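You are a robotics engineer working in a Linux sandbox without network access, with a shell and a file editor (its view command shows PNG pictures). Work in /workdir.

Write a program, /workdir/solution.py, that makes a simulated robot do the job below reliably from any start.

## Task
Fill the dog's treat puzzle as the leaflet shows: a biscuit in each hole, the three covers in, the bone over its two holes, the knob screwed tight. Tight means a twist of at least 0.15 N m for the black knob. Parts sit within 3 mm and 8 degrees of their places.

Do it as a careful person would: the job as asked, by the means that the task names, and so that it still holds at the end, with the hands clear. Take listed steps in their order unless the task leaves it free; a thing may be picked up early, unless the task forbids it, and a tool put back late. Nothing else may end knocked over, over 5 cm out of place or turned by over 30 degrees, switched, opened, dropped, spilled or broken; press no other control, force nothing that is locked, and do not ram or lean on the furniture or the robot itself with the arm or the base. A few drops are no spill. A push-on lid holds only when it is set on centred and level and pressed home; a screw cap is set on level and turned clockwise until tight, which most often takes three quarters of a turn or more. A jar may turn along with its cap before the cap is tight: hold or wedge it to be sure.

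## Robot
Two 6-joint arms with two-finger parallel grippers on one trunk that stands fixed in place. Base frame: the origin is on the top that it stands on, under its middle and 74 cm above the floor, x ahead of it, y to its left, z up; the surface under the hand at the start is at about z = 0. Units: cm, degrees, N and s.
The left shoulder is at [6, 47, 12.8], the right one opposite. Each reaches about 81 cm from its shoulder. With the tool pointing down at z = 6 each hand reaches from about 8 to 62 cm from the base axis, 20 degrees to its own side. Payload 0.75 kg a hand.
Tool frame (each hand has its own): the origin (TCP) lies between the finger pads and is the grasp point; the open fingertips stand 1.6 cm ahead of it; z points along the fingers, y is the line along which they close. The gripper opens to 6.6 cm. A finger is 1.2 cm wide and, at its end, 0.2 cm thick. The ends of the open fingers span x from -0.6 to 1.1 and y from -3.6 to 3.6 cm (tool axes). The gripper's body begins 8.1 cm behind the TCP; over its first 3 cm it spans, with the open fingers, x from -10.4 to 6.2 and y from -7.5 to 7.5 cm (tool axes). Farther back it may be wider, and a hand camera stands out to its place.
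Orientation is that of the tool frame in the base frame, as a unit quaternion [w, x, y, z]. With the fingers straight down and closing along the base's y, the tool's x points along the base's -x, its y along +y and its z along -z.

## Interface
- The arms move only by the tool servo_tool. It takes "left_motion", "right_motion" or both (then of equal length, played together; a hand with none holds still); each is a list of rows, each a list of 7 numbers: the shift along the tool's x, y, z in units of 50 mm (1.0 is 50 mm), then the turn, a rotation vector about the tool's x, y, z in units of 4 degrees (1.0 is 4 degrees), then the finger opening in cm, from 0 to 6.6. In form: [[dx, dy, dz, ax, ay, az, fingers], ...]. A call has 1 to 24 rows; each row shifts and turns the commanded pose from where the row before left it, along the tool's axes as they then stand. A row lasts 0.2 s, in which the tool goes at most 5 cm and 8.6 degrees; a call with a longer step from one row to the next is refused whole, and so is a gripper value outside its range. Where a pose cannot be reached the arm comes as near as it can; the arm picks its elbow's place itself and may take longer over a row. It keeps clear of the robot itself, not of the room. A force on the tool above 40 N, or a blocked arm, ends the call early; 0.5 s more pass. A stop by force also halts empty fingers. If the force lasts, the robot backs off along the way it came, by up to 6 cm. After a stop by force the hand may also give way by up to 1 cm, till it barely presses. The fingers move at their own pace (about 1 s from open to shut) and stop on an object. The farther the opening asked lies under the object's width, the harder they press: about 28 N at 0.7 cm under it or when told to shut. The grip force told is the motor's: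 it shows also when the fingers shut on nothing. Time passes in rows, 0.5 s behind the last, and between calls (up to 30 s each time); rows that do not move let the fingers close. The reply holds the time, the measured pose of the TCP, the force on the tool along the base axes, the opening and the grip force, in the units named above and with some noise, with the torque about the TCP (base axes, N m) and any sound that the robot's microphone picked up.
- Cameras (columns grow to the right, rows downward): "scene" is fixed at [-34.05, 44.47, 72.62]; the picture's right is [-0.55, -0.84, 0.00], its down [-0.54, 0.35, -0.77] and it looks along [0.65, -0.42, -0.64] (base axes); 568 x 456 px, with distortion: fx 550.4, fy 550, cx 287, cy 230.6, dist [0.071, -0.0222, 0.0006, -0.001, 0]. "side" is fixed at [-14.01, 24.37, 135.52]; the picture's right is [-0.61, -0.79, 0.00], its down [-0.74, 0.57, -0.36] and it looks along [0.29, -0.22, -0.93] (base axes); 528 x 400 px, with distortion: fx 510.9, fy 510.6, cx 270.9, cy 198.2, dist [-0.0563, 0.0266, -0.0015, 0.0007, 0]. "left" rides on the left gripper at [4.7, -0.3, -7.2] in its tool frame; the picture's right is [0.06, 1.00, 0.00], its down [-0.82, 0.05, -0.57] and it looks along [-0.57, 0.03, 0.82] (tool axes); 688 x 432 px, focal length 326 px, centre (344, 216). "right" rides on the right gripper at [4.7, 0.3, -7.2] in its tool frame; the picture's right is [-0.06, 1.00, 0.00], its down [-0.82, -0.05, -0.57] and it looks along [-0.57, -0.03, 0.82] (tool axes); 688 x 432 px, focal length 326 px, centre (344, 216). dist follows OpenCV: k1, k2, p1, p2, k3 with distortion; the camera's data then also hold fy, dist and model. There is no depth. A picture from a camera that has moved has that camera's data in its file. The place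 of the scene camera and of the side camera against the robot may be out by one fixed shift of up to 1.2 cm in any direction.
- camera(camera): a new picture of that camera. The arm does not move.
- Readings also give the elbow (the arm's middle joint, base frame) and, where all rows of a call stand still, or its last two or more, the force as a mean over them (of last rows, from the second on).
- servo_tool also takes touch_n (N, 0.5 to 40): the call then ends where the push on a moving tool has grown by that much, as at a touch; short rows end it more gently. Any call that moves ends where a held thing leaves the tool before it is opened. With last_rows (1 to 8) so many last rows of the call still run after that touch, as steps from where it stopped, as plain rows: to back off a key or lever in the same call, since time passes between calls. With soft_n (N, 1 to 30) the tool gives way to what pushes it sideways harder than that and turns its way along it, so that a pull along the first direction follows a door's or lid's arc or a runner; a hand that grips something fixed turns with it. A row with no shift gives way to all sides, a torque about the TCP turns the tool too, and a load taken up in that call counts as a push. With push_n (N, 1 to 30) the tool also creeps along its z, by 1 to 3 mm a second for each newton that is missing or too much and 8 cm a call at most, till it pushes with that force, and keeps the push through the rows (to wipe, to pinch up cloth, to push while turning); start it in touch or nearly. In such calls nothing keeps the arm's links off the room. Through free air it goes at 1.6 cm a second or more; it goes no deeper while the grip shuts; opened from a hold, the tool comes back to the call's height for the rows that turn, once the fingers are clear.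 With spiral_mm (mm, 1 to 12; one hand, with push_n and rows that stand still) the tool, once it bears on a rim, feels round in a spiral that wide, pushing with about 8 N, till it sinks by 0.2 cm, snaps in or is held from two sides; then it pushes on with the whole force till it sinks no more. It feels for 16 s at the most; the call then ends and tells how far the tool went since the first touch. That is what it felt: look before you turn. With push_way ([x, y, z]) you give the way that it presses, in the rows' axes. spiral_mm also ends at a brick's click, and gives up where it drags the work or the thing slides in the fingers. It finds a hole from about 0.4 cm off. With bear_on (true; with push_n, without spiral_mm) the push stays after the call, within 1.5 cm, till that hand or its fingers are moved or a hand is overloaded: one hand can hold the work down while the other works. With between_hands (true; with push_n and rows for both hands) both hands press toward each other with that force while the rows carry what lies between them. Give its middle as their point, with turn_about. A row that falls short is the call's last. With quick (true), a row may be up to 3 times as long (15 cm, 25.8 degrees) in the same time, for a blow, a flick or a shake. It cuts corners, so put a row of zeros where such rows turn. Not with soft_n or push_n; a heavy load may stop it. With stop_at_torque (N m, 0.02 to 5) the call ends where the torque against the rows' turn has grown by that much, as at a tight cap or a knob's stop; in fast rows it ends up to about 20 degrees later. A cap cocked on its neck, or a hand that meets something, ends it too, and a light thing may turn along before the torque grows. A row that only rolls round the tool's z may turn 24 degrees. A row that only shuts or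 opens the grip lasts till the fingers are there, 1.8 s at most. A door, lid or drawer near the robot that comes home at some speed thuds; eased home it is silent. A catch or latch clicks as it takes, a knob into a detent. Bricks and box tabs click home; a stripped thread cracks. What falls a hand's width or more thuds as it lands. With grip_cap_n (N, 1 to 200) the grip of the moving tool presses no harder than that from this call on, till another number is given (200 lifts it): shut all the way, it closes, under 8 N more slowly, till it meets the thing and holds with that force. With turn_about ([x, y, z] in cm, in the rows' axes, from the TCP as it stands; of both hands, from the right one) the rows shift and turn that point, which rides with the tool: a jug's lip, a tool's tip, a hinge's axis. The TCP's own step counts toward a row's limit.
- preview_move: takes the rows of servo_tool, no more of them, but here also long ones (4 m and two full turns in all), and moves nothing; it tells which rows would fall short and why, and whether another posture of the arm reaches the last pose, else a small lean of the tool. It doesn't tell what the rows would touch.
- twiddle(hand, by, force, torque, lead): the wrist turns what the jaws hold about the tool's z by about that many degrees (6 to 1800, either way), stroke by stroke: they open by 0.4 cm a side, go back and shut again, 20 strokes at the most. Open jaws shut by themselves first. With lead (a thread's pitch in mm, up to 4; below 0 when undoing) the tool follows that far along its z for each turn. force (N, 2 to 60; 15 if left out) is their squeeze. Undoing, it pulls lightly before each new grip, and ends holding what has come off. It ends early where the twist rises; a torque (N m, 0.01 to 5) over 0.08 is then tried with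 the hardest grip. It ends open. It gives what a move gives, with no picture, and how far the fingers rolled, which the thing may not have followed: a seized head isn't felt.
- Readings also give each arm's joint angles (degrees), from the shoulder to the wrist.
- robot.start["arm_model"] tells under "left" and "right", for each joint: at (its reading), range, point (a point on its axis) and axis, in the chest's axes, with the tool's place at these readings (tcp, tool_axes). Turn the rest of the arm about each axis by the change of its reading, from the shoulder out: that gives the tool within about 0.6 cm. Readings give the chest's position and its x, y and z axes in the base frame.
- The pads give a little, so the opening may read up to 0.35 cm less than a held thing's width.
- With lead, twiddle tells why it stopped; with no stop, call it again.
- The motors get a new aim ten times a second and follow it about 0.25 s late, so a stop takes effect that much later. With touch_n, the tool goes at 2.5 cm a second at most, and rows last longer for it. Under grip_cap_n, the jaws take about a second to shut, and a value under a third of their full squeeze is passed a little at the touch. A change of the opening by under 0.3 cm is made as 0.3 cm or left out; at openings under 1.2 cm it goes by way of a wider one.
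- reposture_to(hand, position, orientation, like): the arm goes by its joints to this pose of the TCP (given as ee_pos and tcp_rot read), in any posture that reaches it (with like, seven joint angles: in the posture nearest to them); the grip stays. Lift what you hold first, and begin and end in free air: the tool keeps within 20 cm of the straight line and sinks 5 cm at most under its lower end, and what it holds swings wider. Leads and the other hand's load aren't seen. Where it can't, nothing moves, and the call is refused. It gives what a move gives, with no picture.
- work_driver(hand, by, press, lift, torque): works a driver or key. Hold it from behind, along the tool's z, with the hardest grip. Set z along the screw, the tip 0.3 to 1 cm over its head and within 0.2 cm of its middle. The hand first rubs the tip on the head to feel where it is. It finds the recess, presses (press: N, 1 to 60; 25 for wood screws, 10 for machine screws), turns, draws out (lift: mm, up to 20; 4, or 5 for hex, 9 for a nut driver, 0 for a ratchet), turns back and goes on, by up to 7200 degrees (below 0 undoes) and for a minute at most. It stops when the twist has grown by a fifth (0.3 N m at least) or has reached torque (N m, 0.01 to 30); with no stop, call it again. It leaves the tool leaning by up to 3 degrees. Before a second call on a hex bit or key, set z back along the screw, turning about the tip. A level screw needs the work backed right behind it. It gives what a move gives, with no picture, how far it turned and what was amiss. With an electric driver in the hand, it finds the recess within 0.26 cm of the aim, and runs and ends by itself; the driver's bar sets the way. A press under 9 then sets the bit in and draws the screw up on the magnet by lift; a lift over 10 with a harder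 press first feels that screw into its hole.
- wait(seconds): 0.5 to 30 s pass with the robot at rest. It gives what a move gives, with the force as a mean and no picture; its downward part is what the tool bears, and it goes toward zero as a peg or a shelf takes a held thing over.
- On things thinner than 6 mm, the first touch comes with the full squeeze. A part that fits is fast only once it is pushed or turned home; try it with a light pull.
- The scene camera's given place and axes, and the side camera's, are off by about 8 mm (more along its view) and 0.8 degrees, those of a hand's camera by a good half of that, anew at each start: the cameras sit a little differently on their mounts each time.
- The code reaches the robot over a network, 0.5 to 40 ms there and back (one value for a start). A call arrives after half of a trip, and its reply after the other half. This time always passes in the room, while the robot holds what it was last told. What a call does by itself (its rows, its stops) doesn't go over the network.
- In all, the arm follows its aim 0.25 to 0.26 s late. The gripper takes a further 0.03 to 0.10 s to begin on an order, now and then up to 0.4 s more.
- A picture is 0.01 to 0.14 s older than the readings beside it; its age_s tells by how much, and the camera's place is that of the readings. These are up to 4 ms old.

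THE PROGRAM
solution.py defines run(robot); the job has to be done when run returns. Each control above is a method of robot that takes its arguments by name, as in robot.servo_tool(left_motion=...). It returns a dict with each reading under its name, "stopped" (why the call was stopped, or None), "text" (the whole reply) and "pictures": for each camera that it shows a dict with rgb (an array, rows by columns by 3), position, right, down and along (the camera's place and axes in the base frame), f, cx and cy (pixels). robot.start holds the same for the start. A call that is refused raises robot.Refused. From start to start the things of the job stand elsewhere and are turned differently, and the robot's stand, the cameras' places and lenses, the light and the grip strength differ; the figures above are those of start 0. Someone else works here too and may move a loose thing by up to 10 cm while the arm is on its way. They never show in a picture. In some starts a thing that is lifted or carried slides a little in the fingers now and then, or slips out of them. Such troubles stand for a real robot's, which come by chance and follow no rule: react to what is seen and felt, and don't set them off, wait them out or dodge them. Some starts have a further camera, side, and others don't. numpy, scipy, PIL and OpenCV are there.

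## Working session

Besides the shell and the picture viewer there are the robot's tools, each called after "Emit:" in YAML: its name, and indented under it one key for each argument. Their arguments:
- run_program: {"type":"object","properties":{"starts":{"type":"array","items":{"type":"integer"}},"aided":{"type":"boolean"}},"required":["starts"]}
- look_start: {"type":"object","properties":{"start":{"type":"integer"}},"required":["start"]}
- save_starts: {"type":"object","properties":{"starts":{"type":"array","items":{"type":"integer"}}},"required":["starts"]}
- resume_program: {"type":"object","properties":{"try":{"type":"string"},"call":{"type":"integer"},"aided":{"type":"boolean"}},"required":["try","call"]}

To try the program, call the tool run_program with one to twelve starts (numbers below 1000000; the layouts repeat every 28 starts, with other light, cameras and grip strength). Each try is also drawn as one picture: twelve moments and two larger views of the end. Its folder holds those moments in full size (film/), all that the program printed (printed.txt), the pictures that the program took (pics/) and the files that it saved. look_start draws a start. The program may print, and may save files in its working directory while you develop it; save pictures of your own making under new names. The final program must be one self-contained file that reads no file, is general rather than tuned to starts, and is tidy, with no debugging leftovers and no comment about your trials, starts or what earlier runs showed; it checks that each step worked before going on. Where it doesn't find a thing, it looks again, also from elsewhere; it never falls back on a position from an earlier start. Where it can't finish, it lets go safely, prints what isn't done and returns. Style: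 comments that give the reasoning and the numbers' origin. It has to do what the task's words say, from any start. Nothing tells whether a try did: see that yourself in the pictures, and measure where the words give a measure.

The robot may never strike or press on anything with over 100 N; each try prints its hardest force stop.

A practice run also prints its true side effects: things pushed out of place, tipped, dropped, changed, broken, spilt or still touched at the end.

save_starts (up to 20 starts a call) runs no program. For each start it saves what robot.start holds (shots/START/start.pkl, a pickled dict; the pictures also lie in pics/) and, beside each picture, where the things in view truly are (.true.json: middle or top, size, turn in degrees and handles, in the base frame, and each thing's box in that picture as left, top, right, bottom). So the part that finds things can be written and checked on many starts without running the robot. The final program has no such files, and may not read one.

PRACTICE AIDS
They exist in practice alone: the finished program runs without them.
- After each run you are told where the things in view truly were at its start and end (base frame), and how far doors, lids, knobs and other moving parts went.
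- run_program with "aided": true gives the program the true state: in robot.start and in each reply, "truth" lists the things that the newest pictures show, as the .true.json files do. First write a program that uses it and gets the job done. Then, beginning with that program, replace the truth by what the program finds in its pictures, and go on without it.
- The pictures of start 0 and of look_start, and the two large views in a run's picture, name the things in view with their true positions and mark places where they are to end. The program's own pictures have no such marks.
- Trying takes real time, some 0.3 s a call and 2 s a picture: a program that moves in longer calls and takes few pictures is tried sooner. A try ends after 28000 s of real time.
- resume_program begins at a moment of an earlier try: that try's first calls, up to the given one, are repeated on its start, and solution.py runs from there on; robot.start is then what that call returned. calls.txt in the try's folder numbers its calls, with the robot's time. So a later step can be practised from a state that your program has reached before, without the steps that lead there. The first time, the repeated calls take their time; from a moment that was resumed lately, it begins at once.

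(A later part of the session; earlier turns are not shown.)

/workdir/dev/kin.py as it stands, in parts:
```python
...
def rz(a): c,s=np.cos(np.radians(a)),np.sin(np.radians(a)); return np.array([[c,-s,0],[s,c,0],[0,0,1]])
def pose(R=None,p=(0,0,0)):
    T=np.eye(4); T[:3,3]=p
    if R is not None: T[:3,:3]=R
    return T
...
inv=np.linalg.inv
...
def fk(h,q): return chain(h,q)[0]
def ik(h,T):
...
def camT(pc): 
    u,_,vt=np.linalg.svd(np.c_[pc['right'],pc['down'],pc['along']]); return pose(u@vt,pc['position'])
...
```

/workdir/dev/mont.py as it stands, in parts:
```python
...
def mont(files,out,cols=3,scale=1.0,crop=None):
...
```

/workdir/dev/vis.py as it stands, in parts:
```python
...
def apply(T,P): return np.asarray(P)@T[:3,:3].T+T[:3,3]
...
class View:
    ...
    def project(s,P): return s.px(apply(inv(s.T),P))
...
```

View /workdir/view/m1.png

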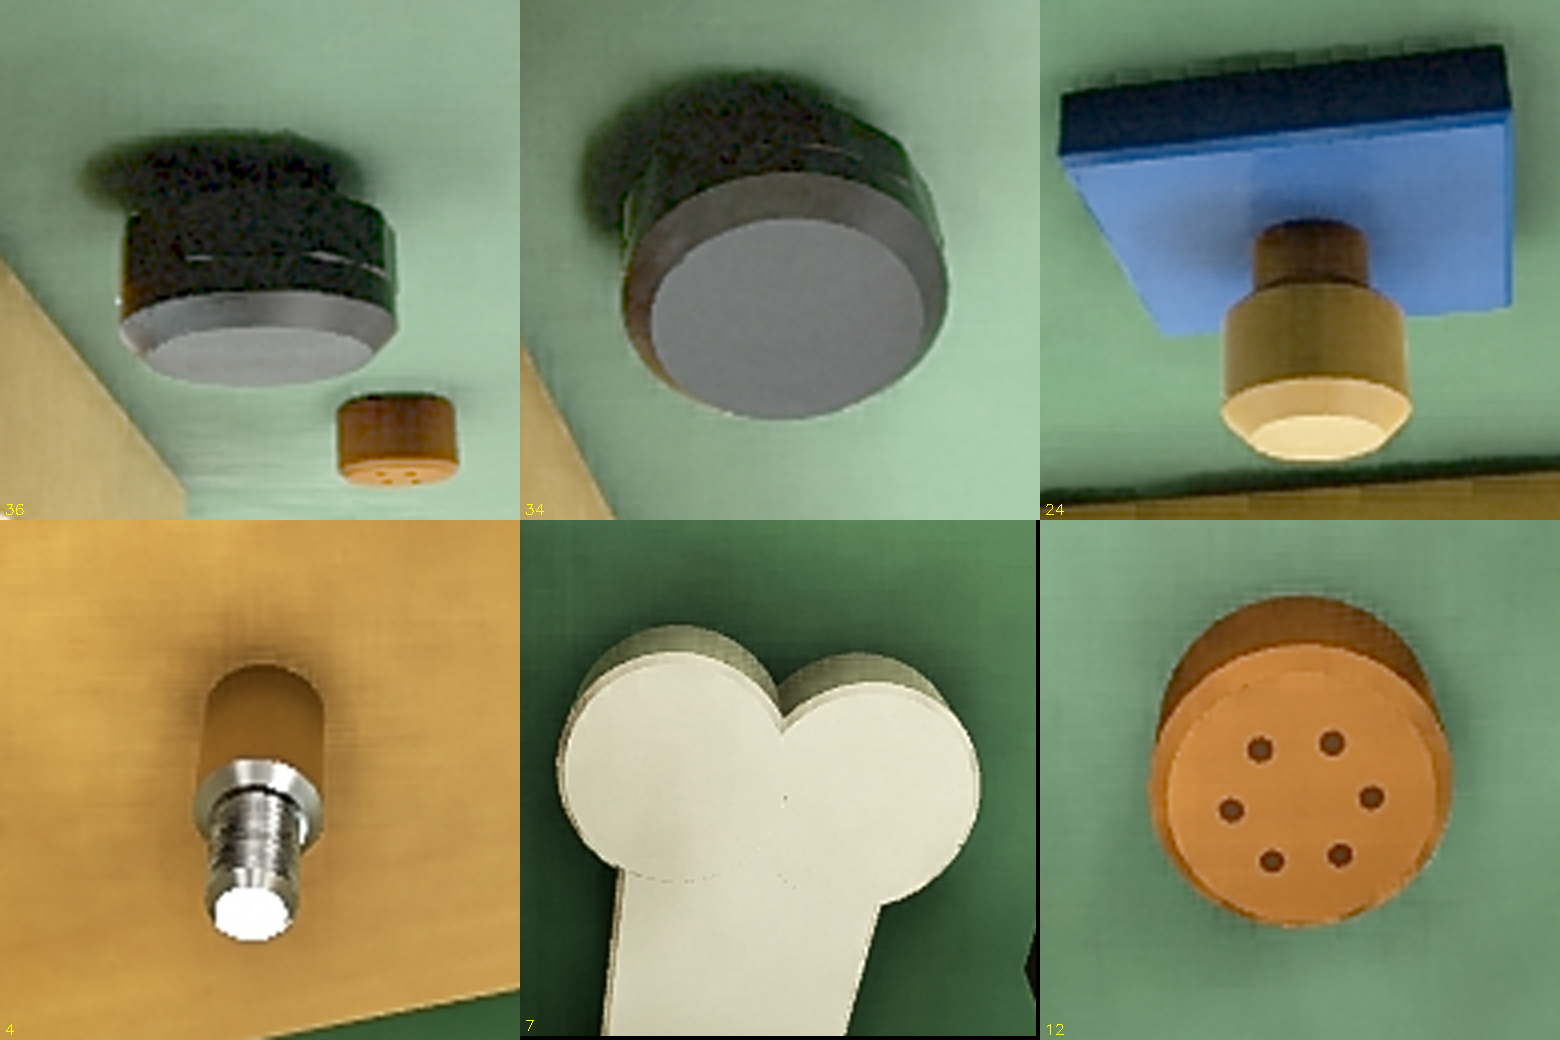

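```bash
cd /workdir; ls; ls dev runs
```

```text
dev
pics
runs
shots
solution.py
start0
view
dev:
G.pkl
XS.pkl
__pycache__
bfit0.pkl
bfit1.pkl
boardba.py
colstat.py
explore_lib.py
geo0.py
kin.py
mont.py
src
t1.py
t2.py
t3.py
t4.py
t5.py
t6.py
t7.py
vis.py
xlib.py

runs:
003_start7
004_start0
005_start0
005_start1
005_start10
005_start13
005_start15
005_start2
006_start0
```

```bash
cd /workdir/dev; cat kin.py; cat xlib.py; cat vis.py; cat ../solution.py
```

```text
import numpy as np
from scipy.spatial.transform import Rotation as Rot
np.set_printoptions(precision=2, suppress=True, linewidth=220)
def rx(a): c,s=np.cos(np.radians(a)),np.sin(np.radians(a)); return np.array([[1,0,0],[0,c,-s],[0,s,c]])
def ry(a): c,s=np.cos(np.radians(a)),np.sin(np.radians(a)); return np.array([[c,0,s],[0,1,0],[-s,0,c]])
def rz(a): c,s=np.cos(np.radians(a)),np.sin(np.radians(a)); return np.array([[c,-s,0],[s,c,0],[0,0,1]])
def pose(R=None,p=(0,0,0)):
    T=np.eye(4); T[:3,3]=p
    if R is not None: T[:3,:3]=R
    return T
def q2R(q): return Rot.from_quat([q[1],q[2],q[3],q[0]]).as_matrix()
def rotvec(R): return np.degrees(Rot.from_matrix(R).as_rotvec())
def expR(v): return Rot.from_rotvec(np.radians(v)).as_matrix()
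inv=np.linalg.inv
SH={'left':np.array([6,47,12.8]),'right':np.array([6,-47,12.8])}
UP=np.array([5.95,0,30.0]); FORE=30.0; TOOL=19.97
LO=np.array([-175,-104,2,-175,-105,-175.]); HI=np.array([175,70,178,175,126,175.])
def chain(h,q):
    R0=rz(q[0]); R1=R0@ry(q[1]); el=SH[h]+R1@UP; R2=R1@ry(q[2]); w=el+FORE*R2[:,2]
    R3=R2@rz(q[3]); R4=R3@ry(q[4]); R5=R4@rz(q[5]); t=w+TOOL*R5[:,2]
    return pose(R5,t),np.array([SH[h],SH[h],el,w,w,w]),np.array([R0[:,2],R1[:,1],R2[:,1],R3[:,2],R4[:,1],R5[:,2]])
def fk(h,q): return chain(h,q)[0]
def ik(h,T):
    w=T[:3,3]-TOOL*T[:3,2]-SH[h]; r=np.hypot(w[0],w[1]); d=np.hypot(r,w[2]); U=np.hypot(UP[0],UP[2]); off=np.degrees(np.arctan2(UP[0],UP[2]))
    c=(d*d-U*U-FORE**2)/(2*U*FORE)
    if abs(c)>1: return None
    e=np.arccos(c); q0=np.degrees(np.arctan2(w[1],w[0]))
    q1=np.degrees(np.arctan2(r,w[2])-np.arctan2(FORE*np.sin(e),U+FORE*np.cos(e)))-off; q2=np.degrees(e)+off
    M=(rz(q0)@ry(q1+q2)).T@T[:3,:3]
    q=np.array([q0,q1,q2,np.degrees(np.arctan2(M[1,2],M[0,2])),np.degrees(np.arccos(np.clip(M[2,2],-1,1))),np.degrees(np.arctan2(M[2,1],-M[2,0]))])
    return q
def readq(o,h):
    j=o[h+'_joint angles']; s=-1 if h=='left' else 1
    return np.array([s*j[0],j[1],j[3],s*j[4],j[5],s*j[6]])
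def readT(o,h): return pose(q2R(o[h+'_tcp_rot']),o[h+'_ee_pos'])
def camT(pc): 
    u,_,vt=np.linalg.svd(np.c_[pc['right'],pc['down'],pc['along']]); return pose(u@vt,pc['position'])
DOWN=np.diag([-1.,1,-1])
def tool(p,yaw,tilt=0): return pose(rz(yaw)@DOWN@ry(-tilt),p)   # tilt>0: fingers point outward (along yaw)
def azim(h,p): return np.degrees(np.arctan2(p[1]-SH[h][1],p[0]-SH[h][0]))
def feasible(q,m=3): return q is not None and (q>LO+m).all() and (q<HI-m).all() and q[2]>22
import sys,pickle
sys.path.insert(0,'/workdir/dev')
from kin import *
LOG=[]
STD=('time_s','left_','right_','chest','taken','left joints allow','right joints allow','stops so far')
def extra(o): return [l for l in o['text'].split('\n') if not l.startswith(STD)]
class Arm:
    def __init__(s,robot,h):
        s.r=robot; s.h=h; s.take(robot.start); s.C=s.M.copy(); s.g=6.6; s.verbose=True
    def take(s,o): s.o=o; s.M=readT(o,s.h)
    def play(s,Ts,still=0,tag='',**kw):
        rows=[]; C=s.C
        for T in Ts:
            D=inv(C)@T; rows.append([*(D[:3,3]/5),*(rotvec(D[:3,:3])/4),s.g]); C=T
        rows+=[[0]*6+[s.g]]*still
        for i in range(0,len(rows),24):
            o=s.r.servo_tool(**{s.h+'_motion':[[float(x) for x in r] for r in rows[i:i+24]]},**kw)
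            s.take(o); bad=o['stopped'] or 'out of reach' in o['text'] or 'now the measured' in o['text']
            if bad: C=s.M.copy(); break
        s.C=C; s.log(o,tag); return o
    def log(s,o,tag):
        if s.verbose: print(f"{tag} {s.h} t={o['time_s']} at",s.M[:3,3],'err',s.M[:3,3]-s.C[:3,3],'dq',ik(s.h,s.M)-ik(s.h,s.C),'F',o[s.h+'_force'],'T',o[s.h+'_wrist_torque'],'gap',o[s.h+'_finger_gap'],o[s.h+'_finger_force'],extra(o) or '')
        LOG.append(dict(kind='go',h=s.h,C=s.C.copy(),o={k:v for k,v in o.items() if k!='pictures'},tag=tag))
    def jpath(s,q0,q1,step=3.5,astep=7):
        n=1
        while True:
            Ts=[fk(s.h,q0+(q1-q0)*k/n) for k in range(n+1)]
            if all(np.linalg.norm(a[:3,3]-b[:3,3])<=step and np.linalg.norm(rotvec(a[:3,:3].T@b[:3,:3]))<=astep for a,b in zip(Ts,Ts[1:])): return Ts[1:]
            n+=1
    def jgo(s,T,**kw):
        q=ik(s.h,T) if T.shape==(4,4) else T; assert feasible(q),q
        return s.play(s.jpath(ik(s.h,s.C),q),**kw)
    def lgo(s,T,step=3.0,**kw):
        rv=rotvec(s.C[:3,:3].T@T[:3,:3]); d=T[:3,3]-s.C[:3,3]
        n=int(max(1,np.ceil(np.linalg.norm(d)/step),np.ceil(np.linalg.norm(rv)/7)))
        Ts=[pose(s.C[:3,:3]@expR(rv*k/n),s.C[:3,3]+d*k/n) for k in range(1,n+1)]
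        return s.play(Ts,**kw)
    def grip(s,g,**kw): s.g=g; return s.play([],still=kw.pop('still',1),**kw)
    def pic(s,cam=None,tag=''):
        o=s.r.camera(camera=cam or s.h)
        LOG.append(dict(kind='pic',h=s.h,cam=cam or s.h,C=s.C.copy(),o=o,last=s.o and {k:v for k,v in s.o.items() if k!='pictures'},tag=tag))
        return o
def save(): pickle.dump(LOG,open('log.pkl','wb'))
def truth(o,name): return [t for t in o['truth'] if name in t['name']]
import sys; sys.path.insert(0,'/workdir/dev')
from kin import *
import cv2
def apply(T,P): return np.asarray(P)@T[:3,:3].T+T[:3,3]
def nudge(T,v): return T@pose(expR(v[3:6]),v[:3])
def between(A,B):
    D=inv(A)@B; return np.r_[D[:3,3],rotvec(D[:3,:3])]
def ramp(x,a,b): return np.clip((x-a)/(b-a),0,1)
class View:
    def __init__(s,pc,T=None):
        s.rgb=cv2.GaussianBlur(pc['rgb'].astype(np.float32),(0,0),0.7); s.T=camT(pc) if T is None else T
        s.f=pc['f']; s.c=np.array([pc['cx']-.5,pc['cy']-.5]); s.h,s.w=s.rgb.shape[:2]
        s.free=np.ones((s.h,s.w),np.float32)
        l=np.log(s.rgb+8); u=l[...,0]-l[...,1]; v=l[...,2]-l[...,1]; m=s.rgb.max(2); s.m=m
        s.maps=dict(dark=-np.log(s.rgb[...,0]*.5+s.rgb[...,1]*.5+15)*1.2,
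            wood=ramp(u,-.15,.12)*ramp(-v,.25,.45),
            biscuit=ramp(u,.05,.5)*ramp(-v,.2,.45)*ramp(-u,-1.4,-1.0),
            red=ramp(u,.6,1.1)*ramp(v+u*.8,0,.4), blue=ramp(v-u*.5,.1,.55), green=ramp(-u-.25*v,.55,.95),
            white=ramp(v-.4*abs(u),-.5,-.3)*ramp(m,90,170), black=ramp(-m,-75,-30))
    def px(s,Q): return Q[...,:2]/Q[...,2:]*s.f+s.c
    def project(s,P): return s.px(apply(inv(s.T),P))
def sample(im,uv):
    uv=uv.astype(np.float32); return cv2.remap(im,uv[...,0],uv[...,1],cv2.INTER_LINEAR,borderMode=cv2.BORDER_CONSTANT,borderValue=0)
def ring(r,z,n=32,c=(0,0),ry=None,a0=0):
    a=np.linspace(0,2*np.pi,n,endpoint=False); P=np.c_[r*np.cos(a),(ry or r)*np.sin(a),np.full(n,z)]@rz(a0).T; P[:,:2]+=c; return P
def spread(loop,n):
    """n points evenly along a closed loop, with tangents"""
    nx=np.roll(loop,-1,0); d=np.linalg.norm(nx-loop,axis=1); cs=np.r_[0,np.cumsum(d)]; t=(np.arange(n)+.5)/n*cs[-1]; i=np.searchsorted(cs,t)-1
    D=(nx-loop)[i]/d[i,None]; return loop[i]+D*(t-cs[i])[:,None],D
def normals(view,Tc,P,D):
    Q=apply(Tc,P); uv=view.px(Q); t=view.px(Q+0.01*D@Tc[:3,:3].T)-uv; t/=np.linalg.norm(t,axis=1,keepdims=True)+1e-12
    return Q,uv,np.c_[-t[:,1],t[:,0]]      # loops that run anticlockwise seen from the camera: outward
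def search(view,ch,uv,n,reach,floor=0.22):
    """offset of the edge along n, strength"""
    s=np.arange(-reach-2,reach+2.01,.5); t=np.c_[n[:,1],-n[:,0]]
    G=uv[:,None]+s[None,:,None]*n[:,None]
    m=sum(sample(view.maps[ch],G+k*t[:,None]) for k in (-1,0,1))/3; c=sum(sample(view.rgb,G+k*t[:,None]) for k in (-1,0,1))/3
    fr=sample(view.free,G)
    drop=(m[:,:-6]-m[:,6:])*((fr[:,:-6]>.99)&(fr[:,6:]>.99)); so=s[3:-3]
    k=np.argmax(np.minimum(drop,.9)*np.exp(-.5*(so/(reach*.9))**2)+.02*drop,axis=1); r=np.arange(len(uv)); st=drop[r,k]
    g=np.linalg.norm(c[:,2:]-c[:,:-2],axis=2); g=np.pad(g,((0,0),(3,3)),mode='edge')   # g[:,j] at s[j-2]
    j=k+5; win=np.stack([g[r,np.clip(j+d,1,g.shape[1]-2)] for d in range(-3,4)],1); j=np.clip(j+np.argmax(win,1)-3,1,g.shape[1]-2)
    a,b,cc=g[r,j-1],g[r,j],g[r,j+1]; sub=np.clip(.5*(a-cc)/np.minimum(a-2*b+cc,-1e-6),-.5,.5)
    seen=fr[:,len(s)//2-3:len(s)//2+4].min(1)>.99
    return s[0]+(j-2+sub)*.5, (st>floor)&seen, seen
def measure(view,Tc,edges,reach):
    out=[]
    for ch,P,D,*tag in edges:
        if not len(P): continue
        Q,uv,n=normals(view,Tc,P,D); ok=(Q[:,2]>1)&(uv[:,0]>2)&(uv[:,0]<view.w-3)&(uv[:,1]>2)&(uv[:,1]<view.h-3)
        if not ok.any(): continue
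        off,hit,seen=search(view,ch,uv[ok],n[ok],reach)
        out.append((P[ok][seen],n[ok][seen],(uv[ok]+off[:,None]*n[ok])[seen],hit[seen],np.flatnonzero(ok)[seen],np.full(seen.sum(),tag[0] if tag else 0)))
    if not out: return None
    return [np.concatenate(x) for x in zip(*out)]
def jac(view,Tc,P,n):
    Q=apply(Tc,P); g=np.c_[n,-(n*Q[:,:2]).sum(1)/Q[:,2]]*(view.f/Q[:,2:]); g=g@Tc[:3,:3]
    return np.c_[g,np.cross(P,g)*np.pi/180]
def fit(view,model,T0,sig,reaches=(12,8,5,3,2),start=None):
    Ci=inv(view.T); T=T0 if start is None else start; W0=np.diag(1/np.array(sig,float)**2); H=W0; q=0; cnt=0
    for reach in reaches:
        Tc=Ci@T; m=measure(view,Tc,model(view,Tc),reach)
        if m is None or m[3].sum()<8: return dict(T=T,score=0,n=0,H=W0*0)
        P,n,uv,hit=m[:4]; P,n,uv=P[hit],n[hit],uv[hit]
        for c in (reach*.5,reach*.3,max(.7,reach*.2)):
            Tc=Ci@T; r=((uv-view.px(apply(Tc,P)))*n).sum(1); J=jac(view,Tc,P,n); w=1/(1+(r/c)**2)**2/max(c,1.5)**2
            H=J.T@(J*w[:,None]); T=nudge(T,np.linalg.solve(H+W0,J.T@(w*r)-W0@between(T0,T)))
    good=(abs(r)<1.2).sum(); return dict(T=T,score=good/len(hit),n=good,H=H,rms=np.sqrt(np.mean(r[abs(r)<1.2]**2)))
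def draw(view,T,model,scale=1,reach=2):
    im=cv2.resize(view.rgb[...,::-1].astype(np.uint8),None,fx=scale,fy=scale,interpolation=cv2.INTER_CUBIC); Tc=inv(view.T)@T; m=measure(view,Tc,model(view,Tc),reach)
    if m is not None:
        uv=view.px(apply(Tc,m[0])); r=((m[2]-uv)*m[1]).sum(1)
        for p,h,e in zip(uv,m[3],r): cv2.circle(im,tuple(int(x) for x in np.round(((p+.5)*scale-.5)*8)),7,(255,255,0) if h and abs(e)<1.2 else (255,0,255),-1,cv2.LINE_AA,3)
    return im
def hull(view,Tc,pts):
    Q=apply(Tc,pts); Q[:,2]=np.maximum(Q[:,2],.5); uv=(Q[:,:2]/Q[:,2:]*view.f+view.c).astype(np.float32); i=cv2.convexHull(uv,clockwise=True,returnPoints=False)[:,0]; return i,uv[i]
import sys
sys.path.insert(0,'/workdir/dev')
from xlib import *
XS=pickle.load(open('/workdir/dev/XS.pkl','rb'))
def run(robot):
    sys.stdout=open('out.txt','w')
    A={h:Arm(robot,h) for h in ('left','right')}
    def rq(h,T): return ik(h,T)-XS[0,h][2]
    park={h:tool([26,s*42,24],0) for h,s in (('left',1),('right',-1))}
    for h in A: A[h].jgo(park[h])
    a=A['left']; h='left'
    T=tool([30,6,14],azim(h,[30,6])); q=ik(h,T); a.jgo(q-2); a.jgo(q)
    for i in range(6): a.play([],still=4,tag='creep')
    for d in [.1]*8+[-.1]*24+[.1]*24+[-.1]*16:
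        q=q+d; a.jgo(q,tag='tri')
    for i in range(6): a.play([],still=4,tag='creep')
    def views(h,p,name,L):
        a=A[h]; p=np.array(p,float); first=True
        for dyaw,tilt,back,z in L:
            yaw=azim(h,p)+dyaw; pos=p-back*rz(yaw)[:,0]; pos[2]=z
            if not feasible(ik(h,tool(pos,yaw,tilt))): print('skip',name,dyaw,tilt); continue
            if first: a.jgo(rq(h,tool([*pos[:2],14],yaw,tilt))); first=False
            a.jgo(rq(h,tool(pos,yaw,tilt)),still=3); a.pic(tag=name)
        C=a.C.copy(); C[2,3]=14; a.lgo(C)
    L=[(0,0,0,7),(0,0,5,4),(0,25,7,4),(50,0,3,6),(-50,0,3,6),(0,-15,0,8)]
    views('left',[32.6+4.9,2.9-1.04,0],'stud',[(0,15,4,10),(0,25,5,10),(-40,10,4,10),(40,10,5,10),(20,15,8,9)])
    views('left',[31.6,25.9,0],'bone',[(0,0,0,12),(40,0,0,6),(40,0,6,6),(-50,0,3,7),(-50,25,7,5),(100,0,2,8)])
    views('left',[18,32,0],'biscuit',[(0,0,0,5),(0,0,0,3),(0,0,5,3),(40,15,5,3),(-50,0,3,4)])
    a.jgo(park['left'])
    views('right',[27.4,-31.3,0],'triangle',L)
    views('right',[17.7,-19,0],'square',L)
    views('right',[43.7,-20.1,0],'round',[(0,0,0,7),(0,0,5,4),(0,25,7,4),(50,0,3,6),(90,0,3,6)])
    views('right',[12.5,2.5,0],'knob',[(-20,0,0,7),(-20,0,5,4),(-10,25,6,4),(-10,35,7,3.5)])
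    save()
```

```bash
cd /workdir/dev; cat boardba.py; echo ------; cat t5.py; echo ------; cat t7.py; echo -----; cat mont.py; ls src
```

```text
from vis import *
from scipy.optimize import least_squares
G=dict(cr=2.0,hx=4.8,hy=5.0,hr=1.5,hz=.1,rx=-9.2,ry=-4.3,rr=2.7,sx=0,sy=-4.3,sh=2.5,tx=9.2,ty=-5,ta=2.0,tb=3.3,rz=.1,depth=.7,ir=1.5,
  px=11,py=5,pw=.62,pl=.6,t1x=.4,t1y=1.4,t2x=1.0,t2y=.8,tw=.28,tl=.33,pa=15,thick=3.2,ec=0.0)
def tri(a,b,z,c=(0,0)):
    P=[]
    for k in range(3):
        w=(2*a-b)/np.sqrt(3)   # half length of the cut corner
        P+=[rz(120*k)@[w,b,z],rz(120*k)@[-w,b,z]]
    P=np.array(P); P[:,:2]+=c; return P
def sq(h,z,c=(0,0)): return np.array([[c[0]+h*x,c[1]+h*y,z] for x,y in ((1,1),(-1,1),(-1,-1),(1,-1))])
def rrect(g,z,e=0):
    P=[]
    for k,(x,y) in enumerate(((1,1),(-1,1),(-1,-1),(1,-1))):
        a=np.radians(np.linspace(0,90,7)+90*k); P.append(np.c_[x*(14.5-g['cr'])+(g['cr']-e)*np.cos(a),y*(9.5-g['cr'])+(g['cr']-e)*np.sin(a),np.full(7,z)])
    return np.vstack(P)
def curves(g):
    E=[]
    for s in (-1,1): E.append(('dark',*spread(ring(g['hr'],-g['hz'],96,(s*g['hx'],g['hy'])),28)))
    cs=[(g['rx'],g['ry']),(g['sx'],g['sy']),(g['tx'],g['ty'])]
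    for c in cs: E.append(('dark',*spread(ring(g['ir'],-g['depth'],96,c),28)))
    E.append(('dark',*spread(ring(g['rr'],-g['rz'],96,cs[0]),32))); E.append(('dark',*spread(sq(g['sh'],-g['rz'],cs[1]),32))); E.append(('dark',*spread(tri(g['ta'],g['tb'],-g['rz'],cs[2]),33)))
    for s in (-1,1):
        R=pose(rz(g.get('pa%d'%s,g['pa'])),[g.get('px%d'%s,s*g['px']),g.get('py%d'%s,g['py']),0])
        E.append(('dark',*spread(apply(R,ring(g['pw'],0,48,ry=g['pl'])),12)))
        for x,y in ((g['t1x'],g['t1y']),(-g['t1x'],g['t1y']),(g['t2x'],g['t2y']),(-g['t2x'],g['t2y'])): E.append(('dark',*spread(apply(R,ring(g['tw'],0,48,(x,y),ry=g['tl'])),6)))
    E.append(('wood',*spread(rrect(g,-g['ec']),110))); E.append(('wood',*spread(rrect(g,-g['thick']),70)))
    return [(*e,i) for i,e in enumerate(E)]
def mk(g,paws=True):
    E=curves(g)
    def model(view,Tc):
        eye=inv(Tc)[:3,3]; out=[]
        for ch,P,D,i in E:
            if not paws and 8<=i<18: continue
            N=np.c_[D[:,1],-D[:,0],0*D[:,0]]; face=((eye-P)*N).sum(1); P=P.copy()
            if i==18: P[face>0]=np.nan
            if i==19: P[face<2]=np.nan
            if 2<=i<5: P[np.linalg.norm((eye-P)[:,:2],axis=1)>1.2*eye[2]]=np.nan
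            out.append((ch,P,D,i))
        return out
    return model
def fingers_dark(view):
    d=(view.m<48).astype(np.uint8); d=cv2.morphologyEx(d,cv2.MORPH_OPEN,np.ones((3,3))); n,lab,st,_=cv2.connectedComponentsWithStats(d)
    big=np.isin(lab,[i for i in range(1,n) if st[i,4]>6000]); view.free=1-cv2.dilate(big.astype(np.uint8),np.ones((7,7))).astype(np.float32)
------
from vis import *
import pickle
from scipy.optimize import least_squares
D=[d for d in pickle.load(open('bfit1.pkl','rb')) if d['score']>.8]
def grav(h,q):
    T,P,A=chain(h,q); g=np.array([0,0,-9.81e-2])
    ms=[(0.8,(P[1]+P[2])/2,1),(0.7,(P[2]+P[3])/2,2),(0.15,P[3]+4*T[:3,2],4),(0.65,P[3]+10*T[:3,2]-1.0*T[:3,0],5)]
    return np.array([sum(np.cross(c-P[j],m*g)@A[j] for m,c,k in ms if k>=j) for j in range(6)]) 
for mode in ('off','off+grav','off+grav+play'):
  print(mode)
  for s in (0,1,2,10,13,15):
    for h in ('left','right'):
        ds=[d for d in D if d['s']==s and d['h']==h]
        X0=inv(ds[0]['M'])@ds[0]['cam']; X0=nudge(X0,np.median([between(X0,inv(d['M'])@d['cam']) for d in ds],0))
        qs=[ik(h,d['cam']@inv(X0)) for d in ds]; ta=[grav(h,q) for q in qs]; sg=[np.sign(q-ik(h,d['Mprev'])) for q,d in zip(qs,ds)]
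        def res(x,raw=False):
            B=ds[0]['B']@pose(rz(x[14]),[x[12],x[13],0]); X=X0@pose(expR(x[9:12]),x[6:9]); r=[]
            for d,q,t,g in zip(ds,qs,ta,sg):
                qq=q+x[:6]+('grav' in mode)*x[15:21]*t+('play' in mode)*x[21:27]*g
                Tt=fk(h,qq); Tm=B@inv(d['Tc'])@inv(X); r.append(np.r_[Tm[:3,3]-Tt[:3,3],rotvec(Tm[:3,:3]@Tt[:3,:3].T)])
            r=np.array(r)
            if raw: return r
            return np.r_[(r/[.05,.05,.05,.15,.15,.15]).ravel(),x[:6]/5,x[6:9]/.3,x[9:12]/.4,x[12:14]/.04,x[14]/.3,x[15:21]/2,x[21:27]/1]
        o=least_squares(res,np.zeros(27),loss='soft_l1'); x=o.x
        print(s,h[0],'rms',np.sqrt((res(x,True)**2).mean(0)),'off',x[:6],'X',x[6:12] if mode=='off' else '', x[15:21] if 'grav' in mode else '',x[21:27] if 'play' in mode else '')
------
from vis import *
import pickle
from scipy.optimize import least_squares
from mont import mont
XS=pickle.load(open('XS.pkl','rb'))
def lines(p,g):
    A=np.array([p[0],g/2+p[1],p[2]]); B=np.array([p[3],g/2+p[1],p[2]]); E=np.array([p[4],g/2+p[5],-3.]); A2=np.array([p[0],g/2+p[6],p[2]]); O=np.array([p[7],g/2+p[8],-1.])
    out=[]
    for sg in (1,-1):
        for k,(a,b,n) in enumerate(((O,A2,14),(A,B,8),(B,E,14))):
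            t=np.linspace(.15,.85,n)[:,None]; m=np.array([1,sg,1]); out.append(('dark',(a+(b-a)*t)*m,np.tile((b-a)*m*sg,(n,1)),len(out)))
    return out
p=np.array([.6,0,1.6,-.6,-1.8,.3,.2,1.2,1.4])
pics=[]
for s in (0,1,2,10,13,15):
    for e in pickle.load(open(f'/workdir/runs/005_start{s}/log.pkl','rb')):
        if e['kind']=='pic' and e['tag']=='fingers' and e['last'][e['h']+'_finger_gap']>1.5: pics.append((View(e['o']['pictures'][e['h']],XS[s,e['h']][1].copy()),e['last'][e['h']+'_finger_gap'],(s,e['h'])))
keys=list(XS); dx=np.zeros((12,6))
def corr(d): return pose(expR(d[3:]),d[:3])
for reach in (20,16,12,8,5,3,2,2):
    ms=[]
    for v,g,key in pics:
        Tc=inv(corr(dx[keys.index(key)])@v.T); P,n,uv,hit,idx,tag=measure(v,Tc,lines(p,g),reach); ms.append((n[hit],uv[hit],np.array([0,14,22,36,50,58])[tag[hit]]+idx[hit]))
    def res(x):
        r=[]; d=x[9:].reshape(12,6)
        for (v,g,key),(n,uv,i) in zip(pics,ms):
            P=np.vstack([l[1] for l in lines(x[:9],g)])[i]; r.append(((uv-v.px(apply(inv(corr(d[keys.index(key)])@v.T),P)))*n).sum(1))
        return np.r_[np.concatenate(r),(x[:9]-p)*3,(d/[.3,.3,.3,.5,.5,1]).ravel(),d.mean(0)*[300,300,300,100,100,10]]
    o=least_squares(res,np.r_[p,dx.ravel()],loss='soft_l1',f_scale=reach/4,max_nfev=6); p=o.x[:9]; dx=o.x[9:].reshape(12,6); print(reach,p,np.median(abs(o.fun)),len(o.fun))
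print(dx)
mont([(draw(v,inv(corr(dx[keys.index(k)])),lambda *a:lines(p,g)),str(k)) for v,g,k in pics[6:12]],'/workdir/view/m1.png',3,crop=(100,100,600,400))
-----
import sys, cv2, numpy as np, os
def mont(files,out,cols=3,scale=1.0,crop=None):
    ims=[]
    for f in files:
        im=cv2.imread(f) if isinstance(f,str) else f[0]
        lab=os.path.basename(f) if isinstance(f,str) else f[1]
        if crop: im=im[crop[1]:crop[3],crop[0]:crop[2]]
        if scale!=1: im=cv2.resize(im,None,fx=scale,fy=scale,interpolation=cv2.INTER_CUBIC if scale>1 else cv2.INTER_AREA)
        im=im.copy(); cv2.putText(im,lab,(4,im.shape[0]-6),0,0.5,(0,255,255),1); ims.append(im)
    H=max(i.shape[0] for i in ims); W=max(i.shape[1] for i in ims)
    rows=(len(ims)+cols-1)//cols; M=np.zeros((rows*H,cols*W,3),np.uint8)
    for k,im in enumerate(ims): M[k//cols*H:k//cols*H+im.shape[0],k%cols*W:k%cols*W+im.shape[1]]=im
    cv2.imwrite(out,M)
if __name__=='__main__':
    import argparse
    a=argparse.ArgumentParser(); a.add_argument('f',nargs='+'); a.add_argument('-o',default='/workdir/view/m.png'); a.add_argument('-c',type=int,default=3); a.add_argument('-s',type=float,default=1); a.add_argument('-k',type=int,nargs=4)
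    a=a.parse_args(); mont(a.f,a.o,a.c,a.s,a.k)
```

View /workdir/start0/pics/000_scene.png

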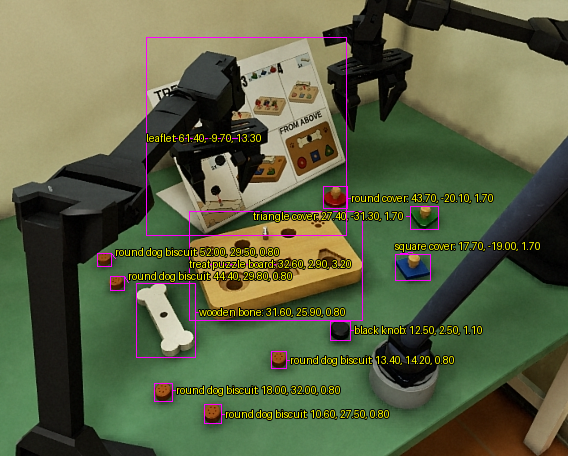

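```bash
cd /workdir/dev; cat > u1.py <<'E'
from vis import *
import pickle
from mont import mont
XS=pickle.load(open('XS.pkl','rb'))
L=[e for e in pickle.load(open('/workdir/runs/006_start0/log.pkl','rb')) if e['kind']=='pic']
def mkview(e):
    h=e['h']; Xg,Xt,off=XS[0,h]; pc=e['o']['pictures'][h]
    q=ik(h,camT(pc)@inv(Xg)); return View(pc,fk(h,q+off)@Xt)
if __name__=='__main__':
    ims=[]
    for e in L:
        v=mkview(e); t=[t for t in e['o']['truth'] if e['tag'] in t['name']]
        if e['tag'] in('knob','stud','round','biscuit'):
            p={'knob':[12.5,2.5,1.1],'round':[43.7,-20.1,1.7],'biscuit':[18,32,.8],'stud':apply(pose(rz(-104),[26.6,6.1,4.5]),[0,5,0])}[e['tag']]
            u=v.project(np.array(p,float)); x,y=int(u[0]),int(u[1]); im=cv2.copyMakeBorder(v.rgb[...,::-1].astype(np.uint8),200,200,200,200,0)[y+130:y+270,x+130:x+270]
            if e['tag']=='knob': im=(255*(im/255.)**.5).astype(np.uint8)
            ims.append((im,e['tag']))
    mont(ims,'/workdir/view/m1.png',5,scale=2.2)
    print(L[0]['o']['truth'])
E
python u1.py
```

```text
[{'name': 'treat puzzle board', 'centre': [26.9, 5.9, 3.2], 'size': [29.0, 19.0, 6.4], 'yaw': -104.0, 'tilt': 0, 'foot_top_z': [0.0, 6.4]}, {'name': 'round dog biscuit', 'centre': [52.0, 29.5, 0.8], 'size': [2.4, 2.4, 1.5], 'yaw': -111.0, 'tilt': 0, 'foot_top_z': [0.0, 1.5]}, {'name': 'round dog biscuit', 'centre': [13.4, 14.2, 0.8], 'size': [2.4, 2.4, 1.5], 'yaw': -65.0, 'tilt': 0, 'foot_top_z': [0.0, 1.5]}, {'name': 'round dog biscuit', 'centre': [18.0, 32.0, 0.8], 'size': [2.4, 2.4, 1.5], 'yaw': 168.0, 'tilt': 0, 'foot_top_z': [0.0, 1.5]}, {'name': 'round dog biscuit', 'centre': [44.4, 29.8, 0.8], 'size': [2.4, 2.4, 1.5], 'yaw': 33.0, 'tilt': 0, 'foot_top_z': [0.0, 1.5]}, {'name': 'round dog biscuit', 'centre':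 [10.6, 27.5, 0.8], 'size': [2.4, 2.4, 1.5], 'yaw': -10.0, 'tilt': 0, 'foot_top_z': [0.0, 1.5]}, {'name': 'round cover', 'centre': [43.7, -20.1, 1.7], 'size': [5.2, 5.2, 3.4], 'yaw': 164.0, 'tilt': 0, 'foot_top_z': [0.0, 3.4]}, {'name': 'square cover', 'centre': [17.7, -19.0, 1.7], 'size': [4.8, 4.8, 3.4], 'yaw': -106.0, 'tilt': 0, 'foot_top_z': [0.0, 3.4]}, {'name': 'triangle cover', 'centre': [27.4, -31.3, 1.7], 'size': [5.7, 5.0, 3.4], 'yaw': 42.0, 'tilt': 0, 'foot_top_z': [0.0, 3.4]}, {'name': 'wooden bone', 'centre': [31.6, 25.9, 0.8], 'size': [15.8, 5.4, 1.6], 'yaw': 176.0, 'tilt': 0, 'foot_top_z': [0.0, 1.6]}, {'name': 'black knob', 'centre': [12.5, 2.5, 1.1], 'size': [3.2, 3.2, 2.1], 'yaw': 104.0, 'tilt': 0, 'foot_top_z': [0.0, 2.1]}, {'name': 'leaflet', 'centre': [61.4, -9.7, 13.3], 'size': [42.0, 19.3, 26.5], 'yaw': -81.0, 'tilt': 0, 'foot_top_z': [0.0, 26.5]}]
```

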